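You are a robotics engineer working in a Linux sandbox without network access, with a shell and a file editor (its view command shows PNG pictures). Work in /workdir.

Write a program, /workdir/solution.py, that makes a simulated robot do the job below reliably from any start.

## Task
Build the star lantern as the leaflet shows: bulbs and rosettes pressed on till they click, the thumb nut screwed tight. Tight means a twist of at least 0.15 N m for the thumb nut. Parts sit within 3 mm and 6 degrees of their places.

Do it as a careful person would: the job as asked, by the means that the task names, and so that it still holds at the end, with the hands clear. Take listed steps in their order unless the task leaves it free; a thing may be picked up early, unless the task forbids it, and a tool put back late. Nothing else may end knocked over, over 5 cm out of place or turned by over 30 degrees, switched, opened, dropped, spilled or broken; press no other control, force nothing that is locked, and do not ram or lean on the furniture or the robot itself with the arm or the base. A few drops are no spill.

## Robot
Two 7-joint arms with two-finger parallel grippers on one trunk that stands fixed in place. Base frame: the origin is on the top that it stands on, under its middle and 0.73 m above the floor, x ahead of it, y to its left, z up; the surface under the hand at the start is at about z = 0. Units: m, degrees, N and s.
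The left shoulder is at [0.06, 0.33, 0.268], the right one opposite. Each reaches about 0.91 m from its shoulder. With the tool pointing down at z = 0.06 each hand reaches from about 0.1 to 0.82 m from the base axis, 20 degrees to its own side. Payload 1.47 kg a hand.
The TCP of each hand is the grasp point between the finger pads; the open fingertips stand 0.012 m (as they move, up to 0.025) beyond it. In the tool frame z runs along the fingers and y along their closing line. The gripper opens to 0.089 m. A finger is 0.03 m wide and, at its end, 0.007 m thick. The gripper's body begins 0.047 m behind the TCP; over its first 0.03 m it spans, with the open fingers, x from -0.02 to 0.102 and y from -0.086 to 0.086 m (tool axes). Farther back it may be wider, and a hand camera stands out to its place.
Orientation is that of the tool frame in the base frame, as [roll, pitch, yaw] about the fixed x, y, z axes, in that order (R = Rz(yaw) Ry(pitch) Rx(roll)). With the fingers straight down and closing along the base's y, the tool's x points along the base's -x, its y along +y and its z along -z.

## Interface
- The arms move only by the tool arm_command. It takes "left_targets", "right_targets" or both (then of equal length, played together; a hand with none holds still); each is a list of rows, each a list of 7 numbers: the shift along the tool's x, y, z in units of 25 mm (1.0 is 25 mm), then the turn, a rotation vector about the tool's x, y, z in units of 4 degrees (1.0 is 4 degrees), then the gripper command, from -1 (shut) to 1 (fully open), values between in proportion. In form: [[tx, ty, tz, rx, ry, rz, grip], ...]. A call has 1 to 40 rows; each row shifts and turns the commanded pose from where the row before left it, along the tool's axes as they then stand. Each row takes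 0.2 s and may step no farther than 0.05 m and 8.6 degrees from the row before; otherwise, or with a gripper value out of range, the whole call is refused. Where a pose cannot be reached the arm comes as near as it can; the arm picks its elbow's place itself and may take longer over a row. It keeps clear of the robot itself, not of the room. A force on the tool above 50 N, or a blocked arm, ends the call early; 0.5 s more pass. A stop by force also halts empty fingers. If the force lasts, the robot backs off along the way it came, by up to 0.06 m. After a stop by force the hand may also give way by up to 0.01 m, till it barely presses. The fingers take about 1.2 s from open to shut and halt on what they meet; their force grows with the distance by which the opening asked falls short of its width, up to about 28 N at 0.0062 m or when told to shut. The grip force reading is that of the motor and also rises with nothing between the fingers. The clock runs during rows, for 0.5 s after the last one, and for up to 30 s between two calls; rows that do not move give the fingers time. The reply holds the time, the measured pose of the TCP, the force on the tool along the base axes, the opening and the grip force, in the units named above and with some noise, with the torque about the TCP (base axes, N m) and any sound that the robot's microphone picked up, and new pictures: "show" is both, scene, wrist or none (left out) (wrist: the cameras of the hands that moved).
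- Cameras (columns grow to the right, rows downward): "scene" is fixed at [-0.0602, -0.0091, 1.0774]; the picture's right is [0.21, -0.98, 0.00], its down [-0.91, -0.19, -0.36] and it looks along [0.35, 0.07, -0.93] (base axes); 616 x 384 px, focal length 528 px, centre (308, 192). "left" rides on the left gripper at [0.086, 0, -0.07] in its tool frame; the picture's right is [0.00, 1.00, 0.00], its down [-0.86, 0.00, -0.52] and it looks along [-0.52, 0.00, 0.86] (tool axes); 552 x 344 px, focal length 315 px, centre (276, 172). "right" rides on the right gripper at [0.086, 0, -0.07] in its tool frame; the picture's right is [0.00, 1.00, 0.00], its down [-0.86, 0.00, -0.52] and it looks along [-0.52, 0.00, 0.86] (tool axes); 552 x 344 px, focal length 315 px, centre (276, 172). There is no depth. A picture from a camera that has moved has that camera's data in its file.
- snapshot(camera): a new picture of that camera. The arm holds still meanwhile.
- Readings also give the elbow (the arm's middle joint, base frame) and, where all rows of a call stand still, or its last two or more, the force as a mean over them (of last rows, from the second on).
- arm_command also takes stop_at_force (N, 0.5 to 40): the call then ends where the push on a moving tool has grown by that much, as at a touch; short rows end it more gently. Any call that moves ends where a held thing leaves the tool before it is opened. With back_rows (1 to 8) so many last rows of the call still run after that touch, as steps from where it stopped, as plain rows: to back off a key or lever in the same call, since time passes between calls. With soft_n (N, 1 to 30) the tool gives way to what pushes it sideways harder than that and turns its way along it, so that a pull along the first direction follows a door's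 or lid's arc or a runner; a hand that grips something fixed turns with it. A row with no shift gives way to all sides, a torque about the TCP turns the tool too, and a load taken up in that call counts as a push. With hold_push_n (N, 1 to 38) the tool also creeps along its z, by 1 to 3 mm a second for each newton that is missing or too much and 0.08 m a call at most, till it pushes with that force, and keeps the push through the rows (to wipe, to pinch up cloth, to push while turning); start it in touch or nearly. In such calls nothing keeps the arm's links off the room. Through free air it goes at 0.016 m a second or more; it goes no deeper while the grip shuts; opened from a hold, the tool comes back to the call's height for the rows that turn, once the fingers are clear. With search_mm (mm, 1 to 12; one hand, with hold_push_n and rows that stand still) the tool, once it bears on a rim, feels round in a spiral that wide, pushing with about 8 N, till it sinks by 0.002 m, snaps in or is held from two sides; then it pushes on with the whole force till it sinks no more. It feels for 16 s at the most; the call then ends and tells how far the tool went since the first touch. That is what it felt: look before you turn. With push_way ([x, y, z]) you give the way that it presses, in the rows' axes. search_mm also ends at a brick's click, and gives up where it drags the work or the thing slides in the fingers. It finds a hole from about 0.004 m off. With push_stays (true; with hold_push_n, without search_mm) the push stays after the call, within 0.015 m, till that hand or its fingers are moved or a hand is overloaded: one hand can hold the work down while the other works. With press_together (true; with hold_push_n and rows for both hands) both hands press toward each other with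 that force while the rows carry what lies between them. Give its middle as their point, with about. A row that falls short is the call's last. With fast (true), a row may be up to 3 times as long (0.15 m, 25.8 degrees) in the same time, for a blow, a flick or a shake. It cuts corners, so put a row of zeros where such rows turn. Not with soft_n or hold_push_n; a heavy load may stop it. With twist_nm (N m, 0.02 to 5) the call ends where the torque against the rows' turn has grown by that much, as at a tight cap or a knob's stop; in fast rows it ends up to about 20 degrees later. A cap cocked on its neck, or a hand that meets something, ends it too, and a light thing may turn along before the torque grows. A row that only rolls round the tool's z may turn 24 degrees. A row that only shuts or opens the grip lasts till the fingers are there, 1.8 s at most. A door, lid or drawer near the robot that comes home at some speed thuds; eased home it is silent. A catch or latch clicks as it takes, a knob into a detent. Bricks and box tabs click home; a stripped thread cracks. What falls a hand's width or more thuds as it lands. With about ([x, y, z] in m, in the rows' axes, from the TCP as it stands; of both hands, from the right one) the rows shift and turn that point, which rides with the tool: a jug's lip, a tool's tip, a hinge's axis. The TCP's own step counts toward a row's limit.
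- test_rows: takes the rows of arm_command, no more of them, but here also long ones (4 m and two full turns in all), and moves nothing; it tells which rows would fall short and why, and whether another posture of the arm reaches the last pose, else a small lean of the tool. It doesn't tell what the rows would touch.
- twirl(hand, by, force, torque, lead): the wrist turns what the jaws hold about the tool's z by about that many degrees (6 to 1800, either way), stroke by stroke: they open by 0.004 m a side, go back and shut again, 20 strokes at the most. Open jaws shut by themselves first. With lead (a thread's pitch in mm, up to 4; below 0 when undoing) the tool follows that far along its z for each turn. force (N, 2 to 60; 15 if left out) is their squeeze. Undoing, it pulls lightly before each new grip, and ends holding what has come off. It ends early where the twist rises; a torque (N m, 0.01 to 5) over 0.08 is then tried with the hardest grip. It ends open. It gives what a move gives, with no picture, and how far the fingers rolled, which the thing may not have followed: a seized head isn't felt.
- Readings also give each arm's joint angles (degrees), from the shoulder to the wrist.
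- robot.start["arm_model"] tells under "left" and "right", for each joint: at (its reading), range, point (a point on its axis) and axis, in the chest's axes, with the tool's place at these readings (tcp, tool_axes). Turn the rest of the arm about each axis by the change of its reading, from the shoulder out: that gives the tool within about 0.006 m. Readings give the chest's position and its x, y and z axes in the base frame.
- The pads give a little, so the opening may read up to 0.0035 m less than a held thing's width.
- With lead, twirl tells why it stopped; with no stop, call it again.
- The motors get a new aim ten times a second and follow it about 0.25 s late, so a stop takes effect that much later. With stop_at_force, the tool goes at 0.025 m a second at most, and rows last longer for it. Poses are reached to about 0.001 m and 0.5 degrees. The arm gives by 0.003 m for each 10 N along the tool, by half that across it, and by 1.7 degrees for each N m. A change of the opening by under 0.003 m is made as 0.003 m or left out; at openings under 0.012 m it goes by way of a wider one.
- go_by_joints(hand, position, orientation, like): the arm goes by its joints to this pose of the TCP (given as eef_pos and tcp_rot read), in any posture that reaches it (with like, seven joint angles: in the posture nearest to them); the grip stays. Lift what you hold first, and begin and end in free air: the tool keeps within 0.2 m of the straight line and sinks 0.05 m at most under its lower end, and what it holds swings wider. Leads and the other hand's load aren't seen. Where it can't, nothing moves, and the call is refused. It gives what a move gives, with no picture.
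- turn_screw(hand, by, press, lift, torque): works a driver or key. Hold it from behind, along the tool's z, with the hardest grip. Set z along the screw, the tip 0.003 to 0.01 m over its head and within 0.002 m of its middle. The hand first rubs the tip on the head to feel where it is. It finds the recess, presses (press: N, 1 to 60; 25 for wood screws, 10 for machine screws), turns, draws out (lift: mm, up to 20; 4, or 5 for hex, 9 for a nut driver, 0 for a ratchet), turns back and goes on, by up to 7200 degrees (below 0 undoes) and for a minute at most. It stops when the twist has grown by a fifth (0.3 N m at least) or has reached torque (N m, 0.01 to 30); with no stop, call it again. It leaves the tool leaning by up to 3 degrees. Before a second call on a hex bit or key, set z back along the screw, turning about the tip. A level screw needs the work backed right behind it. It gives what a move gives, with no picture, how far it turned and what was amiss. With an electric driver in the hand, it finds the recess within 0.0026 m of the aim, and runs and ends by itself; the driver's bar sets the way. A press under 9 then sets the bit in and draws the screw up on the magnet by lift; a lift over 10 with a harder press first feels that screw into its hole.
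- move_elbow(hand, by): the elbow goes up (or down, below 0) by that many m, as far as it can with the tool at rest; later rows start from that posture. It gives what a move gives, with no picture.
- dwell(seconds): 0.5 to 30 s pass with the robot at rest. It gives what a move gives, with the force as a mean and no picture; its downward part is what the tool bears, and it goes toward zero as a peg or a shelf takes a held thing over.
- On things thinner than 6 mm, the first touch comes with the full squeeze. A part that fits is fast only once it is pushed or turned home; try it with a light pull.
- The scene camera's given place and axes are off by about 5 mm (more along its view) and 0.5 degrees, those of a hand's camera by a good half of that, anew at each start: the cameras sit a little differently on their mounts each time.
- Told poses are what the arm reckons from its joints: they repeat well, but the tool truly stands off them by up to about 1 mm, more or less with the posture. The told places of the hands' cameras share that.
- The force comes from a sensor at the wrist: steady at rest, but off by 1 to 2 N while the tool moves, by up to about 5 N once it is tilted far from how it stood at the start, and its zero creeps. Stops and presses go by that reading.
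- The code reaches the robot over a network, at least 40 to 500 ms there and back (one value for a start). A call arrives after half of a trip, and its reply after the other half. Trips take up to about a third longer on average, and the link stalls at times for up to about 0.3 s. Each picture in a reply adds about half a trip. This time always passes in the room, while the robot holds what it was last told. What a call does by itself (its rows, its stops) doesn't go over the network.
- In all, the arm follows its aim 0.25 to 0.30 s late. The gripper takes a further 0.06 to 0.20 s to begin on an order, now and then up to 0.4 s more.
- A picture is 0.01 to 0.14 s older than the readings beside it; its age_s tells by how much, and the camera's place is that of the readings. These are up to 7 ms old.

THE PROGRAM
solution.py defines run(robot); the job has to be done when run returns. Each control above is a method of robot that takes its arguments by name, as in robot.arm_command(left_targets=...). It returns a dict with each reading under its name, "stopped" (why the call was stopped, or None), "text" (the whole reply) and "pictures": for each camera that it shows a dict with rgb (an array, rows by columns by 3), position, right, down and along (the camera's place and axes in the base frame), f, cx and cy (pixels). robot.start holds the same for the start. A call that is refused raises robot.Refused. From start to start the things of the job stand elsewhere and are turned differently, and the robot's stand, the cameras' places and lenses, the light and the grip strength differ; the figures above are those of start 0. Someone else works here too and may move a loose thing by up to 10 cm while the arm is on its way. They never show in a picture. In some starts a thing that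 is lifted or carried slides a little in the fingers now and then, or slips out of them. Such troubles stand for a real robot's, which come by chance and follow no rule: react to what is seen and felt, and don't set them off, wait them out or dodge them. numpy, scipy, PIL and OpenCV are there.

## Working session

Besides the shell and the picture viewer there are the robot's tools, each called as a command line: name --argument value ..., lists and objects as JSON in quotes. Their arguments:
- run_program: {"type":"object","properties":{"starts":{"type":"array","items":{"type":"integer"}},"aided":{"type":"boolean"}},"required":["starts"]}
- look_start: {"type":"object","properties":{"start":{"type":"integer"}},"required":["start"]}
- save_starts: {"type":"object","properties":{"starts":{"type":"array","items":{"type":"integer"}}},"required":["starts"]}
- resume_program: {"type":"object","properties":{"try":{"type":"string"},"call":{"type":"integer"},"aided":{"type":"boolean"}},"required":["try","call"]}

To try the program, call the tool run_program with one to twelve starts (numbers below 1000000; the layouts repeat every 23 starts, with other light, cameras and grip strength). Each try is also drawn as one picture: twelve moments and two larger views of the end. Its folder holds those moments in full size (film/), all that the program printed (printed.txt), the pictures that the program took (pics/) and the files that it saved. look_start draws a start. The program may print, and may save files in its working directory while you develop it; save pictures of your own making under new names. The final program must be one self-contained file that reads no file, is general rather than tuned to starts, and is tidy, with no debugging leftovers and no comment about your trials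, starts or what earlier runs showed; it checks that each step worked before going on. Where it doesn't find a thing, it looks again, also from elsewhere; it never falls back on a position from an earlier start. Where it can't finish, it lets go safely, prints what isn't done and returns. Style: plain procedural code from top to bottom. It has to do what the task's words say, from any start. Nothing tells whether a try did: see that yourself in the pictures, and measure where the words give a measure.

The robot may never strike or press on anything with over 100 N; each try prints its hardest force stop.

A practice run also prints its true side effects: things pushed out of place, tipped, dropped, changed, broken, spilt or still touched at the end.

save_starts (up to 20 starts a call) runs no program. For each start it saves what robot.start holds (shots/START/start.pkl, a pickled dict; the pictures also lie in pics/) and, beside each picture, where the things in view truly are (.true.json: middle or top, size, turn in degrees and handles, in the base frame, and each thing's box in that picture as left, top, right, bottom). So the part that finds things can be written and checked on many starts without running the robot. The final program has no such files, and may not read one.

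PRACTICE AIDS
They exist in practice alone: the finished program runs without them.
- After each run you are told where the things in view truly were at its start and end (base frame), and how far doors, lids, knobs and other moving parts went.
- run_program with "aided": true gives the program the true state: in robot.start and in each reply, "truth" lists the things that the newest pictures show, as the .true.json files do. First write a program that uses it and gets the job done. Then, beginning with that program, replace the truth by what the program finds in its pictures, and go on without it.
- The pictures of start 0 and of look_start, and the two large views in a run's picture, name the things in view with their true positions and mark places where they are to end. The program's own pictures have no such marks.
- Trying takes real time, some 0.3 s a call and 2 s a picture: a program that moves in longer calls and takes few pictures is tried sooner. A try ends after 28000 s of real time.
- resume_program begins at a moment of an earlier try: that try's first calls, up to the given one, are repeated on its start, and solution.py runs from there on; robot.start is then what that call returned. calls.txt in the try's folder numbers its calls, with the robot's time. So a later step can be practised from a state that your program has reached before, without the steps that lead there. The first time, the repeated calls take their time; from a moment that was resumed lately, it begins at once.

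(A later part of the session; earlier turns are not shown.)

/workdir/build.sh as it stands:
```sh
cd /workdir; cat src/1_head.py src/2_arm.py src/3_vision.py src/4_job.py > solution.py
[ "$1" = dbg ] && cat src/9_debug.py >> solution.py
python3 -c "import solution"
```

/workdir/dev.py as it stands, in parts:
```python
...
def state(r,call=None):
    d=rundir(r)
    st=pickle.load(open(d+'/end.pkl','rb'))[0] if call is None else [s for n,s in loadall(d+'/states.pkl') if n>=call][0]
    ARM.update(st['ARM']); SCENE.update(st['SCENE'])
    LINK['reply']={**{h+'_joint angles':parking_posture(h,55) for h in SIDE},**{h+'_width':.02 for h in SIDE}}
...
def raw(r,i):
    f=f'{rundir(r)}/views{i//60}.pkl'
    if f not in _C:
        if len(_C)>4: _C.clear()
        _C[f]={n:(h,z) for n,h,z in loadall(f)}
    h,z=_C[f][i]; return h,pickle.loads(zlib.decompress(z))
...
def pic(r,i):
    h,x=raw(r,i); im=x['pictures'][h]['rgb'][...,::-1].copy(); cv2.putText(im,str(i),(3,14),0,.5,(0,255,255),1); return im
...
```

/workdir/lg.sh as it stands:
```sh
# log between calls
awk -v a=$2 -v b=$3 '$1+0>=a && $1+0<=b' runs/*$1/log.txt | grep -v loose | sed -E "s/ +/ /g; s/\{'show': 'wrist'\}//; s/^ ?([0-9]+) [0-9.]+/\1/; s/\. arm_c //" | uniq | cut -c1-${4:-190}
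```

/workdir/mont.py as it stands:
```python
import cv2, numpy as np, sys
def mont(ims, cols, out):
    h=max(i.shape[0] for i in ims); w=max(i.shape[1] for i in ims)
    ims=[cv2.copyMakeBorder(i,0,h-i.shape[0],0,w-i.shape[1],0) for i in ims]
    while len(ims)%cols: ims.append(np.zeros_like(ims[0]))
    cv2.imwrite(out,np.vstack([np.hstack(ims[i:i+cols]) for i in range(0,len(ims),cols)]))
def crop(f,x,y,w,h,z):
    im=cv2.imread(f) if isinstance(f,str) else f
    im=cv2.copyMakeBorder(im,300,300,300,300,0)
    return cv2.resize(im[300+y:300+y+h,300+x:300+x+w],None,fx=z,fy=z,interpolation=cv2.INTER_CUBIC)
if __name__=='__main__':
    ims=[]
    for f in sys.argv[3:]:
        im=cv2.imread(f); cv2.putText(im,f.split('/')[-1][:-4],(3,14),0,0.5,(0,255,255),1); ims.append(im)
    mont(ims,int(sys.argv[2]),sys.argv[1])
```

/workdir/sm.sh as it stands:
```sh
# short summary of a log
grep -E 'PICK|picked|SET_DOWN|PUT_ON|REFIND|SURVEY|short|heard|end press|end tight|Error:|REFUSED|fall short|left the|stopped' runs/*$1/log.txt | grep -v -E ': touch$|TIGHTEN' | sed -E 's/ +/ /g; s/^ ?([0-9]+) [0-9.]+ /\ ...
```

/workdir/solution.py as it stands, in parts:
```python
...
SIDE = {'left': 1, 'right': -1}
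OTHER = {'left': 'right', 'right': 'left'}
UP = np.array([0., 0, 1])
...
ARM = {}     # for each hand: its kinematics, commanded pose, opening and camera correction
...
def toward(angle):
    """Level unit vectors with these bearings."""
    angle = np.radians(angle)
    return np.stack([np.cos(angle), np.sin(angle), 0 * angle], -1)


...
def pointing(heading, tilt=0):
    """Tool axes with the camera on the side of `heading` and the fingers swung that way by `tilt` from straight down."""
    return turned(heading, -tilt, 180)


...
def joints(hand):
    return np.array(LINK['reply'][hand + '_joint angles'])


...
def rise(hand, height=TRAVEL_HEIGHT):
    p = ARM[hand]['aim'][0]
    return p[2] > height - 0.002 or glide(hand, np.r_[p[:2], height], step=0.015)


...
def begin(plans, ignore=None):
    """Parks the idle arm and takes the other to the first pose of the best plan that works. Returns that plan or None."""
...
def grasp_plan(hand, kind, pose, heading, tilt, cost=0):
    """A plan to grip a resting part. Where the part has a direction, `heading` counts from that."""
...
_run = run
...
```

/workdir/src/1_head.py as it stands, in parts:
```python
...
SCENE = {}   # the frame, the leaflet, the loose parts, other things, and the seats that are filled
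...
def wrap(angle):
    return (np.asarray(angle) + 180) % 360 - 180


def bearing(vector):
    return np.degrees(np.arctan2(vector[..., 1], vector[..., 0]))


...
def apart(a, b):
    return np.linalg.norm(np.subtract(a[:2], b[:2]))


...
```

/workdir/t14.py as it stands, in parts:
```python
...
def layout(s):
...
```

run_program --starts '[0,4,5,12,9,2]'

```text
start 0: the program ran to its end; ended at 1072 s after 390 calls; force stops 0; side effects: none; picture: runs/020_start0/film.png
truly, at the start (base frame, m): lantern frame middle [0.35, 0.098, 0.029], turned -84.0 degrees; star point middle [0.383, -0.225, 0.019], turned 2.0 degrees; star point middle [0.132, -0.033, 0.019], turned -92.0 degrees; star point middle [0.273, -0.361, 0.019], turned -167.0 degrees; star point middle [0.412, -0.071, 0.019], turned 8.0 degrees; star point middle [0.166, -0.156, 0.019], turned -110.0 degrees; centre disc middle [0.398, -0.372, 0.006], turned 48.0 degrees; rosette middle [0.234, 0.292, 0.009], turned -133.0 degrees; plug-in bulb middle [0.216, 0.229, 0.007], turned 48.0 degrees; rosette middle [0.514, 0.468, 0.009], turned -152.0 degrees; plug-in bulb middle [0.126, 0.199, 0.007], turned 57.0 degrees; rosette middle [0.38, 0.469, 0.009], turned -144.0 degrees; plug-in bulb middle [0.429, 0.358, 0.007], turned 37.0 degrees; rosette middle [0.088, 0.13, 0.009], turned -43.0 degrees; plug-in bulb middle [0.39, 0.319, 0.007], turned -23.0 degrees; rosette middle [0.438, 0.268, 0.009], turned -88.0 degrees
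truly, at the end (base frame, m): lantern frame middle [0.396, 0.164, 0.029], turned -122.0 degrees; star point middle [0.383, -0.225, 0.019], turned 2.0 degrees; star point middle [0.132, -0.033, 0.019], turned -92.0 degrees; star point middle [0.273, -0.361, 0.019], turned -167.0 degrees; star point middle [0.412, -0.071, 0.019], turned 8.0 degrees; star point middle [0.166, -0.156, 0.019], turned -110.0 degrees; centre disc middle [0.398, -0.372, 0.006], turned 48.0 degrees; rosette middle [0.234, 0.292, 0.009], turned -133.0 degrees; plug-in bulb middle [0.216, 0.229, 0.007], turned 48.0 degrees; rosette middle [0.514, 0.468, 0.009], turned -152.0 degrees; plug-in bulb middle [0.126, 0.199, 0.007], turned 57.0 degrees; rosette middle [0.38, 0.469, 0.009], turned -144.0 degrees; plug-in bulb middle [0.377, 0.122, 0.02], turned -145.0 degrees; rosette middle [0.088, 0.13, 0.009], turned -43.0 degrees; plug-in bulb middle [0.39, 0.319, 0.007], turned -23.0 degrees; rosette middle [0.452, 0.288, 0.009], turned -100.0 degrees
filled 1 cpu 17

start 4: the program ran to its end; ended at 543 s after 194 calls; force stops 0; side effects: none; picture: runs/020_start4/film.png
truly, at the start (base frame, m): lantern frame middle [0.348, -0.034, 0.029], turned -91.0 degrees; star point middle [0.13, -0.012, 0.019], turned 178.0 degrees; star point middle [0.491, -0.37, 0.019], turned -99.0 degrees; star point middle [0.217, -0.407, 0.019], turned 93.0 degrees; star point middle [0.36, -0.2, 0.019], turned 10.0 degrees; star point middle [0.354, -0.297, 0.019], turned 25.0 degrees; centre disc middle [0.316, -0.449, 0.006], turned 56.0 degrees; plug-in bulb middle [0.363, 0.347, 0.007], turned 176.0 degrees; plug-in bulb middle [0.228, 0.117, 0.007], turned 167.0 degrees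; rosette middle [0.39, 0.285, 0.009], turned -106.0 degrees; plug-in bulb middle [0.234, -0.172, 0.007], turned 20.0 degrees; rosette middle [0.309, 0.361, 0.009], turned -85.0 degrees; rosette middle [0.433, 0.134, 0.009], turned 108.0 degrees; plug-in bulb middle [0.329, 0.18, 0.007], turned 81.0 degrees; rosette middle [0.489, 0.297, 0.009], turned -141.0 degrees; thumb nut middle [0.529, -0.246, 0.012], turned -93.0 degrees
truly, at the end (base frame, m): lantern frame middle [0.416, 0.032, 0.037], turned -132.0 degrees; star point middle [0.13, -0.012, 0.019], turned 178.0 degrees; star point middle [0.491, -0.37, 0.019], turned -99.0 degrees; star point middle [0.217, -0.407, 0.019], turned 93.0 degrees; star point middle [0.36, -0.2, 0.019], turned 10.0 degrees; star point middle [0.354, -0.297, 0.019], turned 25.0 degrees; centre disc middle [0.316, -0.449, 0.006], turned 56.0 degrees; plug-in bulb middle [0.363, 0.347, 0.007], turned 176.0 degrees; rosette middle [0.185, 0.347, 0.009], turned 76.0 degrees; plug-in bulb middle [0.228, 0.117, 0.007], turned 167.0 degrees; rosette middle [0.39, 0.285, 0.009], turned -106.0 degrees; plug-in bulb middle [0.234, -0.172, 0.007], turned 20.0 degrees; rosette middle [0.309, 0.361, 0.009], turned -85.0 degrees; plug-in bulb middle [0.043, 0.14, 0.007], turned -68.0 degrees; rosette middle [0.44, 0.149, 0.009], turned 108.0 degrees; plug-in bulb middle [0.329, 0.18, 0.007], turned 81.0 degrees
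KeyError: 'tilted'
filled 0 cpu 9

start 5: the program ran to its end; ended at 1087 s after 392 calls; force stops 0; side effects: none; picture: runs/020_start5/film.png
truly, at the start (base frame, m): lantern frame middle [0.374, -0.015, 0.029], turned -87.0 degrees; star point middle [0.145, 0.095, 0.019], turned 3.0 degrees; star point middle [0.289, -0.263, 0.019], turned -150.0 degrees; star point middle [0.3, -0.364, 0.019], turned -19.0 degrees; star point middle [0.398, -0.244, 0.019], turned 98.0 degrees; star point middle [0.441, -0.4, 0.019], turned -51.0 degrees; centre disc middle [0.158, -0.274, 0.006], turned 24.0 degrees; plug-in bulb middle [0.363, 0.288, 0.007], turned -57.0 degrees; plug-in bulb middle [0.44, 0.247, 0.007], turned 39.0 degrees; rosette middle [0.43, 0.348, 0.009], turned -118.0 degrees; plug-in bulb middle [0.204, -0.004, 0.007], turned 82.0 degrees; rosette middle [0.284, 0.264, 0.009], turned 13.0 degrees; plug-in bulb middle [0.191, 0.205, 0.007], turned -87.0 degrees; rosette middle [0.197, 0.306, 0.009], turned 99.0 degrees; plug-in bulb middle [0.355, 0.235, 0.007], turned -81.0 degrees; rosette middle [0.258, 0.16, 0.009], turned 123.0 degrees
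truly, at the end (base frame, m): lantern frame middle [0.429, 0.049, 0.029], turned -127.0 degrees; star point middle [0.145, 0.095, 0.019], turned 3.0 degrees; star point middle [0.289, -0.263, 0.019], turned -150.0 degrees; star point middle [0.3, -0.364, 0.019], turned -19.0 degrees; star point middle [0.398, -0.244, 0.019], turned 98.0 degrees; star point middle [0.441, -0.4, 0.019], turned -51.0 degrees; centre disc middle [0.158, -0.274, 0.006], turned 24.0 degrees; plug-in bulb middle [0.363, 0.288, 0.007], turned -57.0 degrees; rosette middle [0.118, 0.215, 0.009], turned 121.0 degrees; plug-in bulb middle [0.461, 0.081, 0.02], turned -133.0 degrees; rosette middle [0.43, 0.348, 0.009], turned -118.0 degrees; plug-in bulb middle [0.204, -0.004, 0.007], turned 82.0 degrees; rosette middle [0.284, 0.264, 0.009], turned 13.0 degrees; plug-in bulb middle [0.191, 0.205, 0.007], turned -87.0 degrees; rosette middle [0.197, 0.306, 0.009], turned 99.0 degrees; plug-in bulb middle [0.355, 0.235, 0.007], turned -81.0 degrees
filled 1 cpu 17

start 12: the program ran to its end; ended at 560 s after 181 calls; force stops 0; side effects: none; picture: runs/020_start12/film.png
truly, at the start (base frame, m): lantern frame middle [0.36, 0.073, 0.029], turned -94.0 degrees; star point middle [0.151, -0.167, 0.019], turned -86.0 degrees; star point middle [0.124, 0.093, 0.019], turned -3.0 degrees; star point middle [0.287, -0.276, 0.019], turned -154.0 degrees; star point middle [0.333, -0.136, 0.019], turned 1.0 degrees; star point middle [0.422, -0.278, 0.019], turned 67.0 degrees; centre disc middle [0.161, -0.36, 0.006], turned 145.0 degrees; plug-in bulb middle [0.568, 0.4, 0.007], turned 9.0 degrees; rosette middle [0.381, 0.405, 0.009], turned 95.0 degrees; plug-in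 bulb middle [0.312, 0.399, 0.007], turned 42.0 degrees; rosette middle [0.411, 0.297, 0.009], turned -135.0 degrees; plug-in bulb middle [0.19, 0.162, 0.007], turned -6.0 degrees; rosette middle [0.236, 0.302, 0.009], turned -155.0 degrees; plug-in bulb middle [0.107, 0.183, 0.007], turned -17.0 degrees; rosette middle [0.39, 0.229, 0.009], turned -178.0 degrees; plug-in bulb middle [0.291, 0.258, 0.007], turned -111.0 degrees
truly, at the end (base frame, m): lantern frame middle [0.417, 0.134, 0.037], turned -136.0 degrees; star point middle [0.151, -0.167, 0.019], turned -86.0 degrees; star point middle [0.124, 0.093, 0.019], turned -3.0 degrees; star point middle [0.287, -0.276, 0.019], turned -154.0 degrees; star point middle [0.333, -0.136, 0.019], turned 1.0 degrees; star point middle [0.422, -0.278, 0.019], turned 67.0 degrees; centre disc middle [0.161, -0.36, 0.006], turned 145.0 degrees; plug-in bulb middle [0.568, 0.4, 0.007], turned 9.0 degrees; rosette middle [0.381, 0.405, 0.009], turned 95.0 degrees; plug-in bulb middle [0.312, 0.399, 0.007], turned 42.0 degrees; rosette middle [0.411, 0.297, 0.009], turned -135.0 degrees; plug-in bulb middle [0.19, 0.162, 0.007], turned -6.0 degrees; rosette middle [0.236, 0.302, 0.009], turned -155.0 degrees; plug-in bulb middle [0.107, 0.183, 0.007], turned -17.0 degrees; rosette middle [0.4, 0.254, 0.009], turned 169.0 degrees; plug-in bulb middle [0.291, 0.258, 0.007], turned -111.0 degrees
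KeyError: 'tilted'
filled 0 cpu 8

start 9: the program ran to its end; ended at 1076 s after 412 calls; force stops 0; side effects: none; picture: runs/020_start9/film.png
truly, at the start (base frame, m): lantern frame middle [0.368, 0.039, 0.029], turned -89.0 degrees; star point middle [0.28, -0.177, 0.019], turned -72.0 degrees; star point middle [0.166, -0.226, 0.019], turned -135.0 degrees; star point middle [0.32, -0.294, 0.019], turned 15.0 degrees; star point middle [0.389, -0.17, 0.019], turned -29.0 degrees; star point middle [0.528, -0.232, 0.019], turned 66.0 degrees; centre disc middle [0.203, -0.388, 0.006], turned -21.0 degrees; plug-in bulb middle [0.172, 0.354, 0.007], turned 103.0 degrees; rosette middle [0.109, 0.165, 0.009], turned 76.0 degrees; plug-in bulb middle [0.434, 0.358, 0.007], turned -3.0 degrees; plug-in bulb middle [0.142, 0.085, 0.007], turned -146.0 degrees; rosette middle [0.36, 0.256, 0.009], turned -15.0 degrees; plug-in bulb middle [0.156, 0.013, 0.007], turned -1.0 degrees; rosette middle [0.316, 0.343, 0.009], turned 45.0 degrees; rosette middle [0.195, 0.2, 0.009], turned 142.0 degrees; thumb nut middle [0.181, -0.098, 0.012], turned -108.0 degrees
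truly, at the end (base frame, m): lantern frame middle [0.419, 0.05, 0.029], turned -120.0 degrees; star point middle [0.28, -0.177, 0.019], turned -72.0 degrees; star point middle [0.166, -0.226, 0.019], turned -135.0 degrees; star point middle [0.32, -0.294, 0.019], turned 15.0 degrees; star point middle [0.389, -0.17, 0.019], turned -29.0 degrees; star point middle [0.528, -0.232, 0.019], turned 66.0 degrees; centre disc middle [0.203, -0.388, 0.006], turned -21.0 degrees; plug-in bulb middle [0.363, 0.05, 0.02], turned 50.0 degrees; rosette middle [0.109, 0.165, 0.009], turned 76.0 degrees; plug-in bulb middle [0.473, 0.41, 0.007], turned 48.0 degrees; rosette middle [0.047, 0.113, 0.009], turned 66.0 degrees; plug-in bulb middle [0.142, 0.085, 0.007], turned -146.0 degrees; rosette middle [0.36, 0.256, 0.009], turned -15.0 degrees; plug-in bulb middle [0.156, 0.013, 0.007], turned -1.0 degrees; rosette middle [0.316, 0.343, 0.009], turned 45.0 degrees; rosette middle [0.195, 0.2, 0.009], turned 142.0 degrees
filled 1 cpu 19

start 2: the program ran to its end; ended at 1023 s after 380 calls; force stops 0; side effects: none; picture: runs/020_start2/film.png
truly, at the start (base frame, m): lantern frame middle [0.386, -0.013, 0.029], turned -88.0 degrees; star point middle [0.584, -0.306, 0.019], turned 13.0 degrees; star point middle [0.327, -0.412, 0.019], turned 41.0 degrees; star point middle [0.148, -0.208, 0.019], turned -105.0 degrees; star point middle [0.404, -0.223, 0.019], turned -1.0 degrees; star point middle [0.19, -0.08, 0.019], turned -171.0 degrees; centre disc middle [0.284, -0.273, 0.006], turned -130.0 degrees; plug-in bulb middle [0.224, 0.202, 0.007], turned -86.0 degrees; rosette middle [0.33, 0.287, 0.009], turned -147.0 degrees; rosette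 middle [0.181, 0.047, 0.009], turned -45.0 degrees; plug-in bulb middle [0.34, 0.341, 0.007], turned -43.0 degrees; rosette middle [0.158, 0.153, 0.009], turned 158.0 degrees; plug-in bulb middle [0.165, -0.022, 0.007], turned 31.0 degrees; rosette middle [0.43, 0.267, 0.009], turned 150.0 degrees; plug-in bulb middle [0.276, 0.262, 0.007], turned -130.0 degrees; rosette middle [0.4, 0.183, 0.009], turned 152.0 degrees
truly, at the end (base frame, m): lantern frame middle [0.479, 0.0, 0.078], turned -58.0 degrees; star point middle [0.327, -0.412, 0.019], turned 41.0 degrees; star point middle [0.148, -0.208, 0.019], turned -105.0 degrees; star point middle [0.404, -0.223, 0.019], turned -1.0 degrees; star point middle [0.19, -0.08, 0.019], turned -171.0 degrees; centre disc middle [0.284, -0.273, 0.006], turned -130.0 degrees; plug-in bulb middle [0.224, 0.202, 0.007], turned -86.0 degrees; rosette middle [0.33, 0.287, 0.009], turned -147.0 degrees; plug-in bulb middle [0.123, 0.261, 0.007], turned 178.0 degrees; rosette middle [0.181, 0.047, 0.009], turned -45.0 degrees; plug-in bulb middle [0.432, -0.002, 0.047], turned 70.0 degrees; rosette middle [0.158, 0.153, 0.009], turned 158.0 degrees; plug-in bulb middle [0.165, -0.022, 0.007], turned 31.0 degrees; rosette middle [0.43, 0.267, 0.009], turned 150.0 degrees; plug-in bulb middle [0.276, 0.262, 0.007], turned -130.0 degrees; rosette middle [0.4, 0.183, 0.009], turned 152.0 degrees
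KeyError: 'tilted'
filled 1 cpu 18
```

```bash
cd /workdir; for r in runs/020*; do echo $r; grep VAR $r/log.txt | awk '{printf "%s%s:%s/%s ", $4,$1,$(NF-1),$NF}' | sed -E 's/([PSQL])[0-9]+:0\.[0-9]\/-?0\.[0-9]/\1/g'; echo; done
```

```text
runs/020_start0
P P P P P P P P P P P P P P P P S S S S199:83.4/33.4 S S Q Q Q Q Q Q Q Q Q Q Q Q L L L L L L L L 
runs/020_start12
P P P P P P P P P P P P P P P P S181:92.2/30.0 
runs/020_start2
P79:56.8/7.8 P P P P P P P P P P P P P P P S S S S S S Q Q Q Q Q Q Q Q Q Q Q Q L L L L L380:119.8/23.7 
runs/020_start4
P P P P P P P P P P P P P P P P S S S194:102.1/31.2 
runs/020_start5
P P P P P P P P P P P P P P P P S182:89.4/31.3 S S S S S Q Q Q Q Q Q Q Q Q Q Q Q L L L L L L L L 
runs/020_start9
P P P P P P P P P P P P P P P P S181:54.9/-31.3 S S S S S Q Q Q Q Q Q Q Q Q Q Q Q L L L L L L L L 
```

```bash
cd /workdir && bash lg.sh 020_start0 185 199 | grep -v -E 'view|ranked' ; echo; bash lg.sh 020_start12 170 181 | grep -v -E 'view|ranked'; echo; bash lg.sh 020_start2 66 79 | grep -v -E 'view|ranked'; echo; bash lg.sh 020_start2 371 380 | grep -v -E 'view|ranked'
```

```text
185 l [341.6 96.1 82.2] F [0.0, 0.3, 0.4] w 0.0 
186 l [341.4 96.2 82.2] F [0.2, 0.3, 0.0] w 0.0 
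187 l [341.3 96.2 119.9] F [0.2, 0.3, -0.7] w 0.0 
188 l [341.6 96. 119.8] F [0.2, 0.3, -0.6] w 0.0  
188 fit frame [39] [341.3 96.5 -0.2 5.4 0. 0. ] moved [-0. 0.1 -0.1 -0. 0. 0. ] share 1.00
188 VAR S True [False, False] moved 0.1 -0.0
189 l [341.5 96.4 87.5] F [0.1, 0.2, -0.6] w 0.0 
190 l [341.7 96. 82.1] F [0.2, 0.1, 0.0] w 0.0 {'stop_at_force': 3} stopped in row 6 (left hand): touch
191 l [341.3 96.5 82.1] F [0.3, 0.2, 0.0] w 0.0 
192 l [341.4 96. 81.8] F [0.2, 0.3, -0.6] w 0.0 
193 l [342. 96.4 120.7] F [-0.1, 0.5, -0.6] w 0.0 
194 l [341.9 96.6 120.4] F [0.1, 0.3, -0.6] w 0.0  
194 fit frame [40] [345.8 97.8 -0.2 10.8 0. 0. ] moved [4.4 1.3 0. 5.5 0. 0. ] share 0.07
195 l [341.9 96.6 140. ] F [0.0, 0.4, -0.6] w 0.0 
195 REFIND_FRAME
196 l [342.1 96.6 140.9] F [-0.1, 0.4, -0.5] w 14.0 
197 . go_by l [380.3 162.4 318.5] F [-0.1, 0.2, -0.5] w 14.0 [ 13 -19 -1 123 24 84 -112] 
199 l [380.2 162.1 318.1] F [-0.1, 0.4, -0.4] w 14.0  
199 fit frame [41] [389.1 164.8 0.1 326.8 0. 0. ] moved [ 1.1 0.8 0.1 -0.2 0. 0. ] share 0.96
199 end refind_frame None
199 VAR S True [False, False] moved 83.4 33.4

170 l [352.1 72.2 121.9] F [-0.7, 0.1, -0.3] w 0.0 
171 l [352.9 73. 87.7] F [-0.3, 0.0, -0.2] w 0.0 
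172 l [352.1 73. 82.4] F [-0.6, 0.5, 0.3] w 0.0 {'stop_at_force': 3} stopped in row 6 (left hand): touch
173 l [352.4 72.6 82.5] F [-0.3, 0.1, -0.2] w 0.0 
174 l [352.3 72.6 82.2] F [-0.6, 0.3, -0.3] w 0.0 
175 l [351.8 72.4 120.2] F [-0.5, -0.1, 0.0] w 0.0 
176 l [352.5 72.9 120.3] F [-0.6, 0.1, -0.2] w 0.0  
176 fit frame [37] [357.9 72.5 -0.2 354.1 0. 0. ] moved [ 5.6 -0.1 0. -2. 0. 0. ] share 0.04
177 l [352.2 72.8 140.3] F [-0.3, 0.0, -0.1] w 0.0 
177 REFIND_FRAME
178 l [352.3 72.7 140.6] F [-0.4, 0.2, -0.1] w 14.0 
179 . go_by l [390.5 138.7 317.9] F [-0.9, -0.3, -0.2] w 14.0 [ 15 -16 0 121 24 83 -109] 
181 l [390.6 138.7 317.9] F [-0.7, 0.0, -0.1] w 14.0  
181 fit frame [38] [412.5 142.5 6.8 314.1 0. 0. ] moved [ 0.5 -1.5 6.8 0.6 0. 0. ] share 0.87
181 end refind_frame None
181 VAR S True [False, False] moved 92.2 30.0
181 Traceback (most recent call last):

66 l [318.5 27.5 139.7] F [0.2, 0.4, 0.3] w 21.2  
66 fit frame [19] [376.6 -13.4 -0.5 1. 0. 0. ] moved [-0.7 -0.7 -0.4 -0.1 0. 0. ] share 1.00
67 l [317.4 28.5 74.1] F [0.6, 0.5, 0.4] w 21.2 
68 l [318.4 28. 74.3] F [0.5, 0.2, 0.3] w 0.0 
69 l [317.9 28.4 40.5] F [0.4, 0.4, 0.3] w 0.0 
70 l [318. 27.7 30.9] F [0.6, 0.7, 0.3] w 0.0 {'stop_at_force': 3} 
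71 l [318.2 27.7 31.1] F [0.2, 0.3, 0.4] w 0.0 
72 l [317.6 28.2 29.9] F [-0.3, 0.6, 1.1] w 0.0 
73 l [316.9 27.4 121.2] F [-0.1, 0.4, 0.1] w 0.0 
74 l [317. 27.3 120.7] F [0.1, 0.6, 0.1] w 0.0  
74 fit frame [20] [377.8 -13.2 -0.5 -0.5 0. 0. ] moved [ 1.2 0.2 -0. -1.5 0. 0. ] share 0.07
75 l [317.2 26.9 140.7] F [0.3, -0.1, 0.1] w 0.0 
75 REFIND_FRAME
76 l [317.2 26.9 140.6] F [0.3, 0.1, 0.0] w 14.0 
77 . go_by l [431.4 40.8 318.2] F [0.5, 0.7, -0.2] w 14.0 (array([ 35, 3, -9, 100, 24, 86, -113]), 'LIKE', array([ 26., 3., 0., 100., 24., 86., -113.])) 
79 l [431.2 40.6 317.8] F [0.0, 0.3, -0.1] w 14.0  
79 fit frame [21] [392. -68.1 0.2 8.8 0. 0. ] moved [ 0. -0.1 0.2 1.3 0. 0. ] share 1.00
79 end refind_frame None
79 VAR P False [False, False] moved 56.8 7.8

371 l [348.8 -46.4 119.7] F [0.8, 0.6, 0.2] w 0.0 
372 l [348.7 -46.3 119.7] F [0.3, 0.8, -0.1] w 0.0  
372 fit frame [70] [394.3 -63.5 -0.3 6.2 0. 0. ] moved [ 2.3 5.6 0. -2.5 0. 0. ] share 0.04
373 l [349.2 -46.2 140. ] F [1.0, 0.7, 0.0] w 0.0 
373 REFIND_FRAME
374 l [349.3 -46.3 139.9] F [0.7, 0.5, -0.3] w 14.0 
375 . go_by l [446.5 -15. 317.7] F [0.6, 0.6, -0.2] w 14.0 [ 25 11 6 91 23 84 -107] 
377 l [446.1 -15.2 317.6] F [0.5, 0.4, -0.3] w 14.0  
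378 . go_by l [316.1 -69.2 318. ] F [1.0, 0.3, -0.2] w 14.0 [ 64 -10 3 118 -25 64 77] 
380 l [316.2 -69.2 317.8] F [0.8, 0.6, 0.1] w 14.0  
380 fit frame [72] [491.6 -2.5 20. 104.4 0. 0. ] moved [ 1.6 -0.5 20. -0.6 0. 0. ] share 0.67
380 end refind_frame None
380 VAR L True [False, False] moved 119.8 23.7
380 Traceback (most recent call last):
```

```bash
cd /workdir && cat > t19.py <<'E'
from dev import *
import re,os
for d in sorted(glob.glob('runs/01[78]*')+glob.glob('runs/020*')):
    r=d[5:]; L=open(d+'/log.txt').read().split('\n'); last=None; bad=False
    for l in L:
        m=re.match(r' *(\d+) +[\d.]+ +fit frame \[(\d+)\] \[([^\]]*)\].*share (.*)',l)
        if not m: continue
        n,v,p,s=int(m[1]),int(m[2]),np.array(m[3].split(),float),float(m[4])
        if v<19: continue
        if s<0.5:
            if not bad: bad=v
            continue
        if last is not None and (apart(p,last[2])>9):
            try:
                h,x=raw(r,last[1]); hd=x[h+'_tcp_rot']; tp=np.array(x[h+'_eef_pos'])*1e3
            except Exception as e: hd=[0,0,0]; tp=np.zeros(3);h='?'
            print(r,last[0],n,h[0],'d %.0f dir %.0f rot %.0f z %.0f'%(apart(p,last[2]),bearing(p[:2]-last[2][:2]),wrap(5*(p[3]-last[2][3]))/5,p[2]),'heading %.0f rel %.0f'%(hd[2],wrap(bearing(p[:2]-last[2][:2])-hd[2])),'tool from centre %.0f dir %.0f'%(apart(tp,last[2]),bearing(tp[:2]-last[2][:2])),'held' if x['_st'][0] else '')
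        last=(n,v,p); bad=False
E
python3 t19.py
```

```text
017_start0 240 304 r d 107 dir 67 rot -33 z 9 heading -166 rel -128 tool from centre 48 dir -139 
017_start12 199 206 l d 13 dir 149 rot -3 z 0 heading -30 rel 178 tool from centre 48 dir -3 held
017_start12 206 219 l d 25 dir 46 rot -15 z 1 heading -30 rel 76 tool from centre 57 dir -10 
017_start9 184 272 l d 76 dir 32 rot 15 z -0 heading 91 rel -59 tool from centre 48 dir -71 
018_start0 154 168 l d 13 dir 124 rot -14 z -1 heading 178 rel -54 tool from centre 47 dir -1 
018_start0 672 688 l d 20 dir 11 rot 1 z -0 heading 178 rel -167 tool from centre 49 dir -14 
018_start0 1081 1097 l d 29 dir -41 rot -10 z -1 heading -177 rel 136 tool from centre 48 dir -7 
018_start12 102 113 l d 11 dir 42 rot 0 z 0 heading -57 rel 99 tool from centre 47 dir -78 
018_start12 113 131 l d 20 dir 147 rot 14 z 1 heading -56 rel -156 tool from centre 54 dir -85 
018_start12 135 148 l d 199 dir 156 rot 20 z 21 heading -34 rel -170 tool from centre 49 dir -61 
018_start4 304 321 l d 104 dir 10 rot 13 z 20 heading -153 rel 164 tool from centre 47 dir -151 
018_start5 314 332 l d 200 dir 165 rot -4 z 12 heading 48 rel 117 tool from centre 48 dir 75 
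018_start9 120 142 l d 50 dir 25 rot -21 z 1 heading 73 rel -48 tool from centre 47 dir 73 
020_start0 188 199 l d 83 dir 55 rot 33 z 0 heading 176 rel -121 tool from centre 1 dir -59 
020_start12 168 181 l d 92 dir 49 rot 30 z 7 heading 176 rel -127 tool from centre 0 dir 180 
020_start2 66 79 l d 57 dir -74 rot 8 z 0 heading 163 rel 123 tool from centre 71 dir 145 
020_start2 366 380 l d 120 dir 34 rot 24 z 20 heading 170 rel -137 tool from centre 48 dir 152 
020_start4 183 194 l d 102 dir 46 rot 31 z 8 heading 162 rel -116 tool from centre 1 dir -146 
020_start5 169 182 l d 89 dir 52 rot 31 z 2 heading -150 rel -159 tool from centre 1 dir 69 
020_start9 168 181 l d 55 dir 17 rot -31 z 1 heading -179 rel -165 tool from centre 0 dir 0 
```

```bash
cd /workdir && ls runs/020_start9; bash sm.sh 020_start9 400; bash sm.sh 020_start2 400; for r in 017_start0 017_start2 017_start3 017_start9 017_start12 018_start9 018_start4 018_start5 012_start2; do echo $r; grep -E 'PICK|FAILED|loose' runs/$r/log.txt | grep -B1 -A1 FAILED | head -3 | sed -E 's/ +/ /g; s/ (sta|ros|cen|thu)\([^)]*\)c[0-9.]*//g; s/others.*//' | cut -c1-260; done; bash lg.sh 017_start12 199 206 | grep -v -E 'view|ranked'; bash lg.sh 018_start12 102 113 | grep -v -E 'view|ranked'
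```

```text
calls.txt
end.pkl
film
film.png
log.txt
pics
printed.txt
solution.py
states.pkl
views0.pkl
views1.pkl
SURVEY 0 REFIND | 218 bul(425,359) FAIL | 226 bul(173,343) l dn | 241 bul(240,20) l dn | 258 bul(255,-70) l on s1.6 snap23 

SURVEY 0 REFIND | 219 bul(335,347) l dn | 235 bul(240,-160) l on s1.4 snap32 REFIND KeyError: 'tilted' 

017_start0
 113 181.1 PICK bulb [383.1 322.7 7. 324. 90. 0. ]
 117 187.6 picked None FAILED
 117 187.6 loose bul-(383,322,y337)c2.0 bul-(217,450,y252)c1.6 bul-(212,220,y60)c2.0 bul-(118,190,y48)c1.7 
017_start2
 216 349.6 PICK bulb [135. 264.7 7. 216. 90. 0. ]
 221 359.5 picked None FAILED
 221 359.5 loose bul-(156,-26,y24)c1.8 bul-(132,261,y179)c2.0 
017_start3
017_start9
 230 339.6 PICK bulb [ 450. -115. 0. 150. 0. 0.]
 239 349.1 picked None FAILED
 239 349.1 loose bul-(146,15,y348)c2.0 bul-(32,204,y276)c1.0 
017_start12
 630 1276.0 PICK centre disc [ 161.1 -363. -0. 0. 0. 0. ]
 653 1330.0 picked None FAILED
 653 1330.0 loose 
018_start9
018_start4
018_start5
012_start2
 142 218.9 PICK bulb [240. 125. 0. 180. 0. 0.]
 151 230.6 picked None FAILED
 151 230.6 loose bul-(223,211,y276)c2.0 bul-(157,-27,y24)c1.8 bul-(134,265,y204)c2.0 bul(244,127,y4)c2.0 
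199 l [399.1 70.5 52.1] F [-0.2, 0.1, -0.1] w 14.0  
199 fit bulb [38] [397.9 70.2 24.2 59.1 -0. -0.1] moved [-0.9 -0.4 0. -0. 0. 0. ] share 0.54
199 fit frame [38] [351.2 73.2 0.6 357.1 0. 0. ] moved [-0.2 -0.1 0.3 0. 0. 0. ] share 1.00
200 l [399.2 70.5 48.3] F [-0.1, 0.1, -0.2] w 14.0 
200 short 8.8 [-0.3 -0. ]
201 l [399.2 70.2 44.2] F [-0.3, 0.3, -0.2] w 14.0 {'stop_at_force': 3} stopped in row 7 (left hand): touch
201 short 4.7 [-0.3 -0.3]
202 l [396.5 70.1 36.9] F [-0.4, 0.3, 0.6] w 13.3 {'hold_push_n': 9, 'search_mm': 3} the left tool went since the first touch: [-0.0031, -0.0002, -0.0074] | stopped in row 10 (left hand): it
202 short -2.6 [-2.9 -0.4]
203 l [396.6 70. 37. ] F [-0.3, 0.0, 0.0] w 21.2 
204 l [396.2 70.5 140.1] F [-0.4, -0.1, -0.4] w 21.2 
204 PRESS_HOME left bulb 0
204 TOUCH_TOP left bulb 0
206 l [396.2 70.3 139.9] F [-0.2, 0.0, -0.3] w 21.2  
206 fit frame [39] [340.4 79.8 0.3 354.3 0. 0. ] moved [-10.8 6.7 -0.3 -2.8 0. 0. ] share 1.00
102 l [364.1 26.1 139.9] F [-0.3, 0.0, 0.1] w 20.9  
102 fit frame [25] [354.5 71.9 0.1 357.4 0. 0. ] moved [ 3.1 -0.7 -0.1 0.8 0. 0. ] share 0.99
103 l [367.3 25.4 67.3] F [-0.1, 0.1, 0.0] w 20.9 
104 l [367.3 25.4 67.1] F [-0.2, 0.0, 0.0] w 0.0 
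105 l [368.6 22.8 59.5] F [0.7, -2.1, 0.1] w 0.0 {'stop_at_force': 3} heard: snap | stopped in row 8 (left hand): touch
105 end touch_top 0.006421818851425629
106 l [368.4 25.4 135.7] F [0.1, 0.1, 0.2] w 0.0 
106 end press_home True
106 end put_on None
107 l [367.3 25.3 59.7] F [-0.2, -0.1, 0.4] w 0.0 
108 l [367.2 25. 51. ] F [-0.5, -0.4, 0.2] w 0.0 {'stop_at_force': 3} stopped in row 7 (left hand): touch
109 l [366.3 24. 49.1] F [-2.3, -2.0, 6.2] w 0.0 
110 l [364.4 24.3 46.1] F [-3.8, -1.9, 11.6] w 0.0 
111 l [363.9 28.4 50.4] F [-0.2, -0.1, -0.1] w 0.0 
112 l [367.4 25.8 99.9] F [-0.4, -0.1, 0.1] w 0.0 
113 l [367.1 25. 99.5] F [-0.5, 0.1, 0.0] w 0.0  
113 fit frame [26] [362.8 79.3 0.2 357.4 0. 0. ] moved [ 8.4 7.4 0.1 -0.1 0. 0. ] share 0.99
113 VAR A [6, 12] moved 11.2 -0.1
```

```bash
cd /workdir; cat t17.py; grep -l test_rows ex*.py; cat t14.py; grep -h 'fall short' runs/017_start12/log.txt | sed -E 's/^ *[0-9]+ +[0-9.]+ +//' | sort | uniq -c | sort -rn | head -4 | cut -c1-420
```

```text
from dev import *
import re
state('012_start10',100)
D=pickle.load(open('runs/013_start0/keep.pkl','rb'))
rows={}
X=[]
for c,b,phi,t,txt in D:
    m=re.search(r'row (\d): ([^;]*); short by ([\d.]+) m',txt)
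    ok=m and m.group(1)=='2' and 'body' in m.group(2)
    rows.setdefault((c,b,phi),[]).append('%d:%s'%(t,round(1000*float(m.group(3))) if ok else '-'))
    if ok: X.append((c,b,phi,t,float(m.group(3))))
for k,v in rows.items(): print(k,' '.join(v))
print()
o=[]
for c,b,phi,t,d in X:
    if c==(0,0) and t not in (0,35,-35): continue
    p=np.r_[c,.03]+d*toward(b); R=pointing(b+phi,t)
    q=np.array([[30,10,0,115,0,55,0.]]); cen,rad=body_balls('right',q,FULL_OPENING); (tp,),(tR,),_,_=forward('right',q)
    B=((cen[0,15:]-tp)@tR)@R.T+p; g=np.linalg.norm(B[:,:2]-c,axis=1)-rad[15:]
    hi=B[:,2]>.045
    o.append('%s%d/%d/%d: %.0f@%.0f %.0f@%.0f'%('M' if c==(0,0) else 'B',b,phi,t,1e3*g[~hi].min(),1e3*B[~hi][g[~hi].argmin(),2],1e3*g[hi].min(),1e3*B[hi][g[hi].argmin(),2]))
print(' | '.join(o))
ex2.py
ex6.py
from dev import *
state('006_start0',117)
for h in SIDE: ARM[h]['load']=None; ARM[h]['opening']=.02
N={'plug-in bulb':'bulb'}
def layout(s):
    T={}
    for c in ('scene','left','right'):
        for t in json.load(open(f'shots/{s}/pics/000_{c}.true.json'))['things']: T[(t['name'],tuple(t['centre']))]=t
    SCENE.update(loose=[],others=[],filled=[],table=[(0.06,0.33),(0.06,-0.33)])
    for t in T.values():
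        k=N.get(t['name'],t['name']); c=np.r_[t['centre'][:2],0]
        if k=='lantern frame':
            y=t['yaw']+90; SCENE['frame']=np.r_[c-.009*toward(y),y,0,0]; SCENE['leaflet']=np.r_[c+.135*toward(y),y,0,0]
        elif k in KINDS:
            p=np.r_[c,0,0,0]
            if k=='bulb': p=np.r_[c-.009*toward(t['yaw'])+.007*UP,t['yaw'],90,0]
            if k=='star point': p=np.r_[c-.008*toward(t['yaw']),t['yaw'],0,0]
            SCENE['loose'].append(dict(kind=k,pose=p,credit=2,seen=None,failed=[])); SCENE['table'].append(tuple(p[:2]))
def options(part):
    kind,planned=part['kind'],part['pose']; direct=direct_holds(kind,planned)
    return ranked([grasp_plan(hand, kind, planned, heading, tilt, abs(tilt) / 20 + (0 if tilt == 0 and (hand, heading) in direct else 2.5))
                  for hand in SIDE for heading in range(0, 360, 90 if has_direction(kind, planned) else 15) for tilt in (0, 20, -20, 35, -35)], part),direct
if __name__=='__main__':
  for s in map(int,sys.argv[1:]):
    layout(s); out=[]; t0=time.time()
    for kind in KINDS:
        for part in loose(kind):
            r,direct=options(part)
            if not r: out.append('NONE:%s%s'%(kind[:3],np.round(mm(part['pose'])[[0,1,3]]).astype(int).tolist()))
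            elif r[0]['tilt'] or (r[0]['hand'],r[0]['heading']) not in direct: out.append('%s%s%d/%d:%.1f'%(kind[:1],r[0]['hand'][0].upper(),r[0]['heading'],r[0]['tilt'],r[0]['cost']))
            forget(part)
        at=(KINDS[kind]['hold']+.025)*UP
        for n in range(KINDS[kind]['count']):
            r=ranked([p for h in SIDE for hd in ((0,180) if kind=='star point' else (0,)) for p in seat_plans(h,kind,free_seats(kind),hd,at)])
            if not r: out.append('NOSEAT:'+kind[:3]); break
            SCENE['filled'].append((kind,r[0]['number']))
            if r[0]['cost']>2.2: out.append('seat-%s%.1f'%(kind[0],r[0]['cost']))
    print(s,np.round(mm(SCENE['frame'])[[0,1,3]]).astype(int).tolist(),' '.join(out),'%.0fs'%(time.time()-t0),flush=True)
     32 test_rows right hand would fall short: row 2, 3 (row 2: the arm would meet the robot's body; short by 0.045 m and 0.0 degrees; no clear posture reaches the last pose from here)
     16 test_rows left hand would fall short: row 2, 3 (row 2: the arm would meet the robot's body; short by 0.05 m and 0.0 degrees; no clear posture reaches the last pose from here)
     16 test_rows left hand would fall short: row 2, 3 (row 2: the arm would meet the robot's body; short by 0.028 m and 0.0 degrees; no clear posture reaches the last pose from here)
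     15 test_rows left hand would fall short: row 2, 3 (row 2: the arm would meet the robot's body; short by 0.044 m and 0.0 degrees; no clear posture reaches the last pose from here)
```

```bash
cd /workdir && cat ex6.py | head -30; cat > t20.py <<'E'
from t14 import *
for s in range(23):
    layout(s); o=[]
    for p in SCENE['loose']:
        for n,c in (('L',(.06,.33)),('R',(.06,-.33)),('M',(0,0))):
            d=apart(p['pose'],c)
            if d<.125: o.append('%s%s%.0f/%.0f'%(p['kind'][:1],n,d*1e3,bearing(p['pose'][:2]-c)))
    print(s,' '.join(o),end=' | ')
state('017_start12')
L=open('runs/017_start12/log.txt').read()
import re
ims=[pic('017_start12',i) for i in (5,8)]
cv2.imwrite('v/a.png',np.hstack(ims+[cv2.resize(cv2.imread('shots/12/pics/000_scene.png'),(552,344))]))
E
python3 t20.py
```

```text
def run(robot):
    import re
    globals()['build']=lambda: None
    _run(robot)
    out=[]
    for hand,centre,brg in (('right',(.06,.33),-45),('right',(.06,.33),-80),('right',(0,0),0)):
        c=np.r_[centre,0]
        for phi in range(0,360,15 if brg==-45 else 45):
            p0=c+0.24*toward(brg)
            plan=begin([dict(hand=hand,opening=0.028,cost=0,poses=[(p0+0.16*UP,pointing(brg+phi,0))])])
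            if not plan: continue
            for tilt in (0,20,-20,35,-35,55):
                if tilt*np.cos(np.radians(phi))>5: continue
                R=pointing(brg+phi,tilt)
                poses=[(p0+.03*UP,R),(c+.03*UP,R)]
                rows=[]
                for (start, axes), (p, R) in zip([ARM[hand]['aim']] + poses, poses):
                    rows.append(np.r_[(p - start) @ axes / 0.025, Rot.from_matrix(axes.T @ R).as_rotvec(degrees=True) / 4, -.4].tolist())
                t=robot.test_rows(right_targets=rows)['text']
                out.append((centre,brg,phi,tilt,t))
    _pk.dump(out,open('keep.pkl','wb'))
0  | 1 rL104/-73 | 2  | 3 cR112/106 | 4  | 5 cR113/30 | 6  | 7  | 8 rL114/-67 | 9 bL115/8 | 10 cR94/85 | 11  | 12 cR105/-17 | 13 cR116/-23 | 14 sR118/103 | 15 cR118/66 rL119/-46 | 16 rL105/-31 | 17  | 18  | 19 cR114/125 | 20 sM120/-68 | 21 bL122/-12 | 22  | 
```

View /workdir/v/a.png

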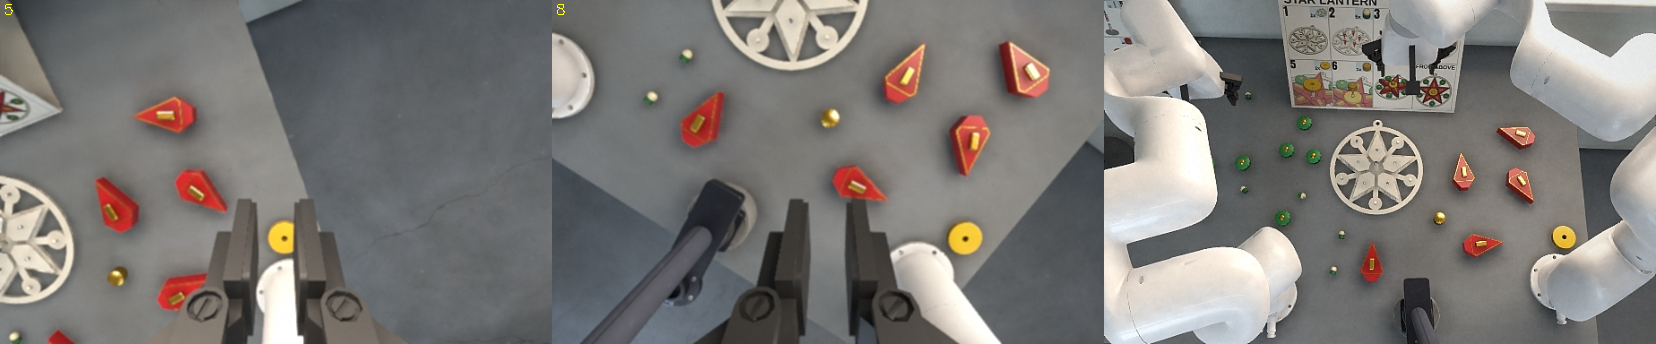

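```bash
cd /workdir && python3 - <<'E'
import pickle
ids=[pickle.load(open(f'shots/{s}/start.pkl','rb'))['left_eef_pos']+pickle.load(open(f'shots/{s}/start.pkl','rb'))['right_eef_pos'] for s in (0,2,4,5)]
print(ids)
open('ex10.py','w').write('''
IDS=%r
def run(robot):
    globals()['build']=lambda: [rise(h,.38) for h in SIDE]
    me=int(np.argmin(np.abs(np.array(IDS)-np.r_[robot.start['left_eef_pos'],robot.start['right_eef_pos']]).sum(1)))
    _run(robot)
    out=[]
    hand,base=[('left','right'),('right','right'),('right','left'),('left','left')][me]
    c=np.r_[.06,.33*SIDE[base],0]
    for b in (-25,0,30,60,85,110):
        brg=-SIDE[base]*b
        for phi in (0,30,60,90,135,180,-135,-90,-60,-30):
            tilts=[t for t in (0,-10,-20,-35,10,20,35,50,62) if t*np.cos(np.radians(phi))<5]
            if abs(phi)==90: tilts=[0]
            p0=c+0.2*toward(brg)
            plan=begin([dict(hand=hand,opening=0.065,cost=0,poses=[(c+.24*toward(brg)+0.2*UP,pointing(brg+phi,0))])])
            if not plan: continue
            for tilt in tilts:
                poses=[grasp_plan(hand,'centre disc',np.r_[x,0,0,0],brg+phi,tilt)['poses'][-1] for x in (p0,c+.06*toward(brg))]
                rows=[]
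                for (start, axes), (p, R) in zip([ARM[hand]['aim']] + poses, poses):
                    rows.append(np.r_[(p - start) @ axes / 0.025, Rot.from_matrix(axes.T @ R).as_rotvec(degrees=True) / 4, .46].tolist())
                t=robot.test_rows(**{hand+'_targets':rows})['text']
                out.append((hand,base,brg,phi,tilt,t,joints(OTHER[hand])))
    _pk.dump(out,open('keep.pkl','wb'))
'''%ids)
E
bash build.sh dbg; cat ex10.py >> solution.py; python3 -c "import solution"
```

```text
[[0.3705, 0.5494, 0.3452, 0.3858, 0.0665, 0.3206], [0.4643, 0.2646, 0.2406, 0.4412, -0.1398, 0.282], [0.4142, 0.3613, 0.2744, 0.4618, -0.035, 0.2475], [0.4926, 0.3432, 0.2532, 0.4566, -0.0746, 0.2737]]
```

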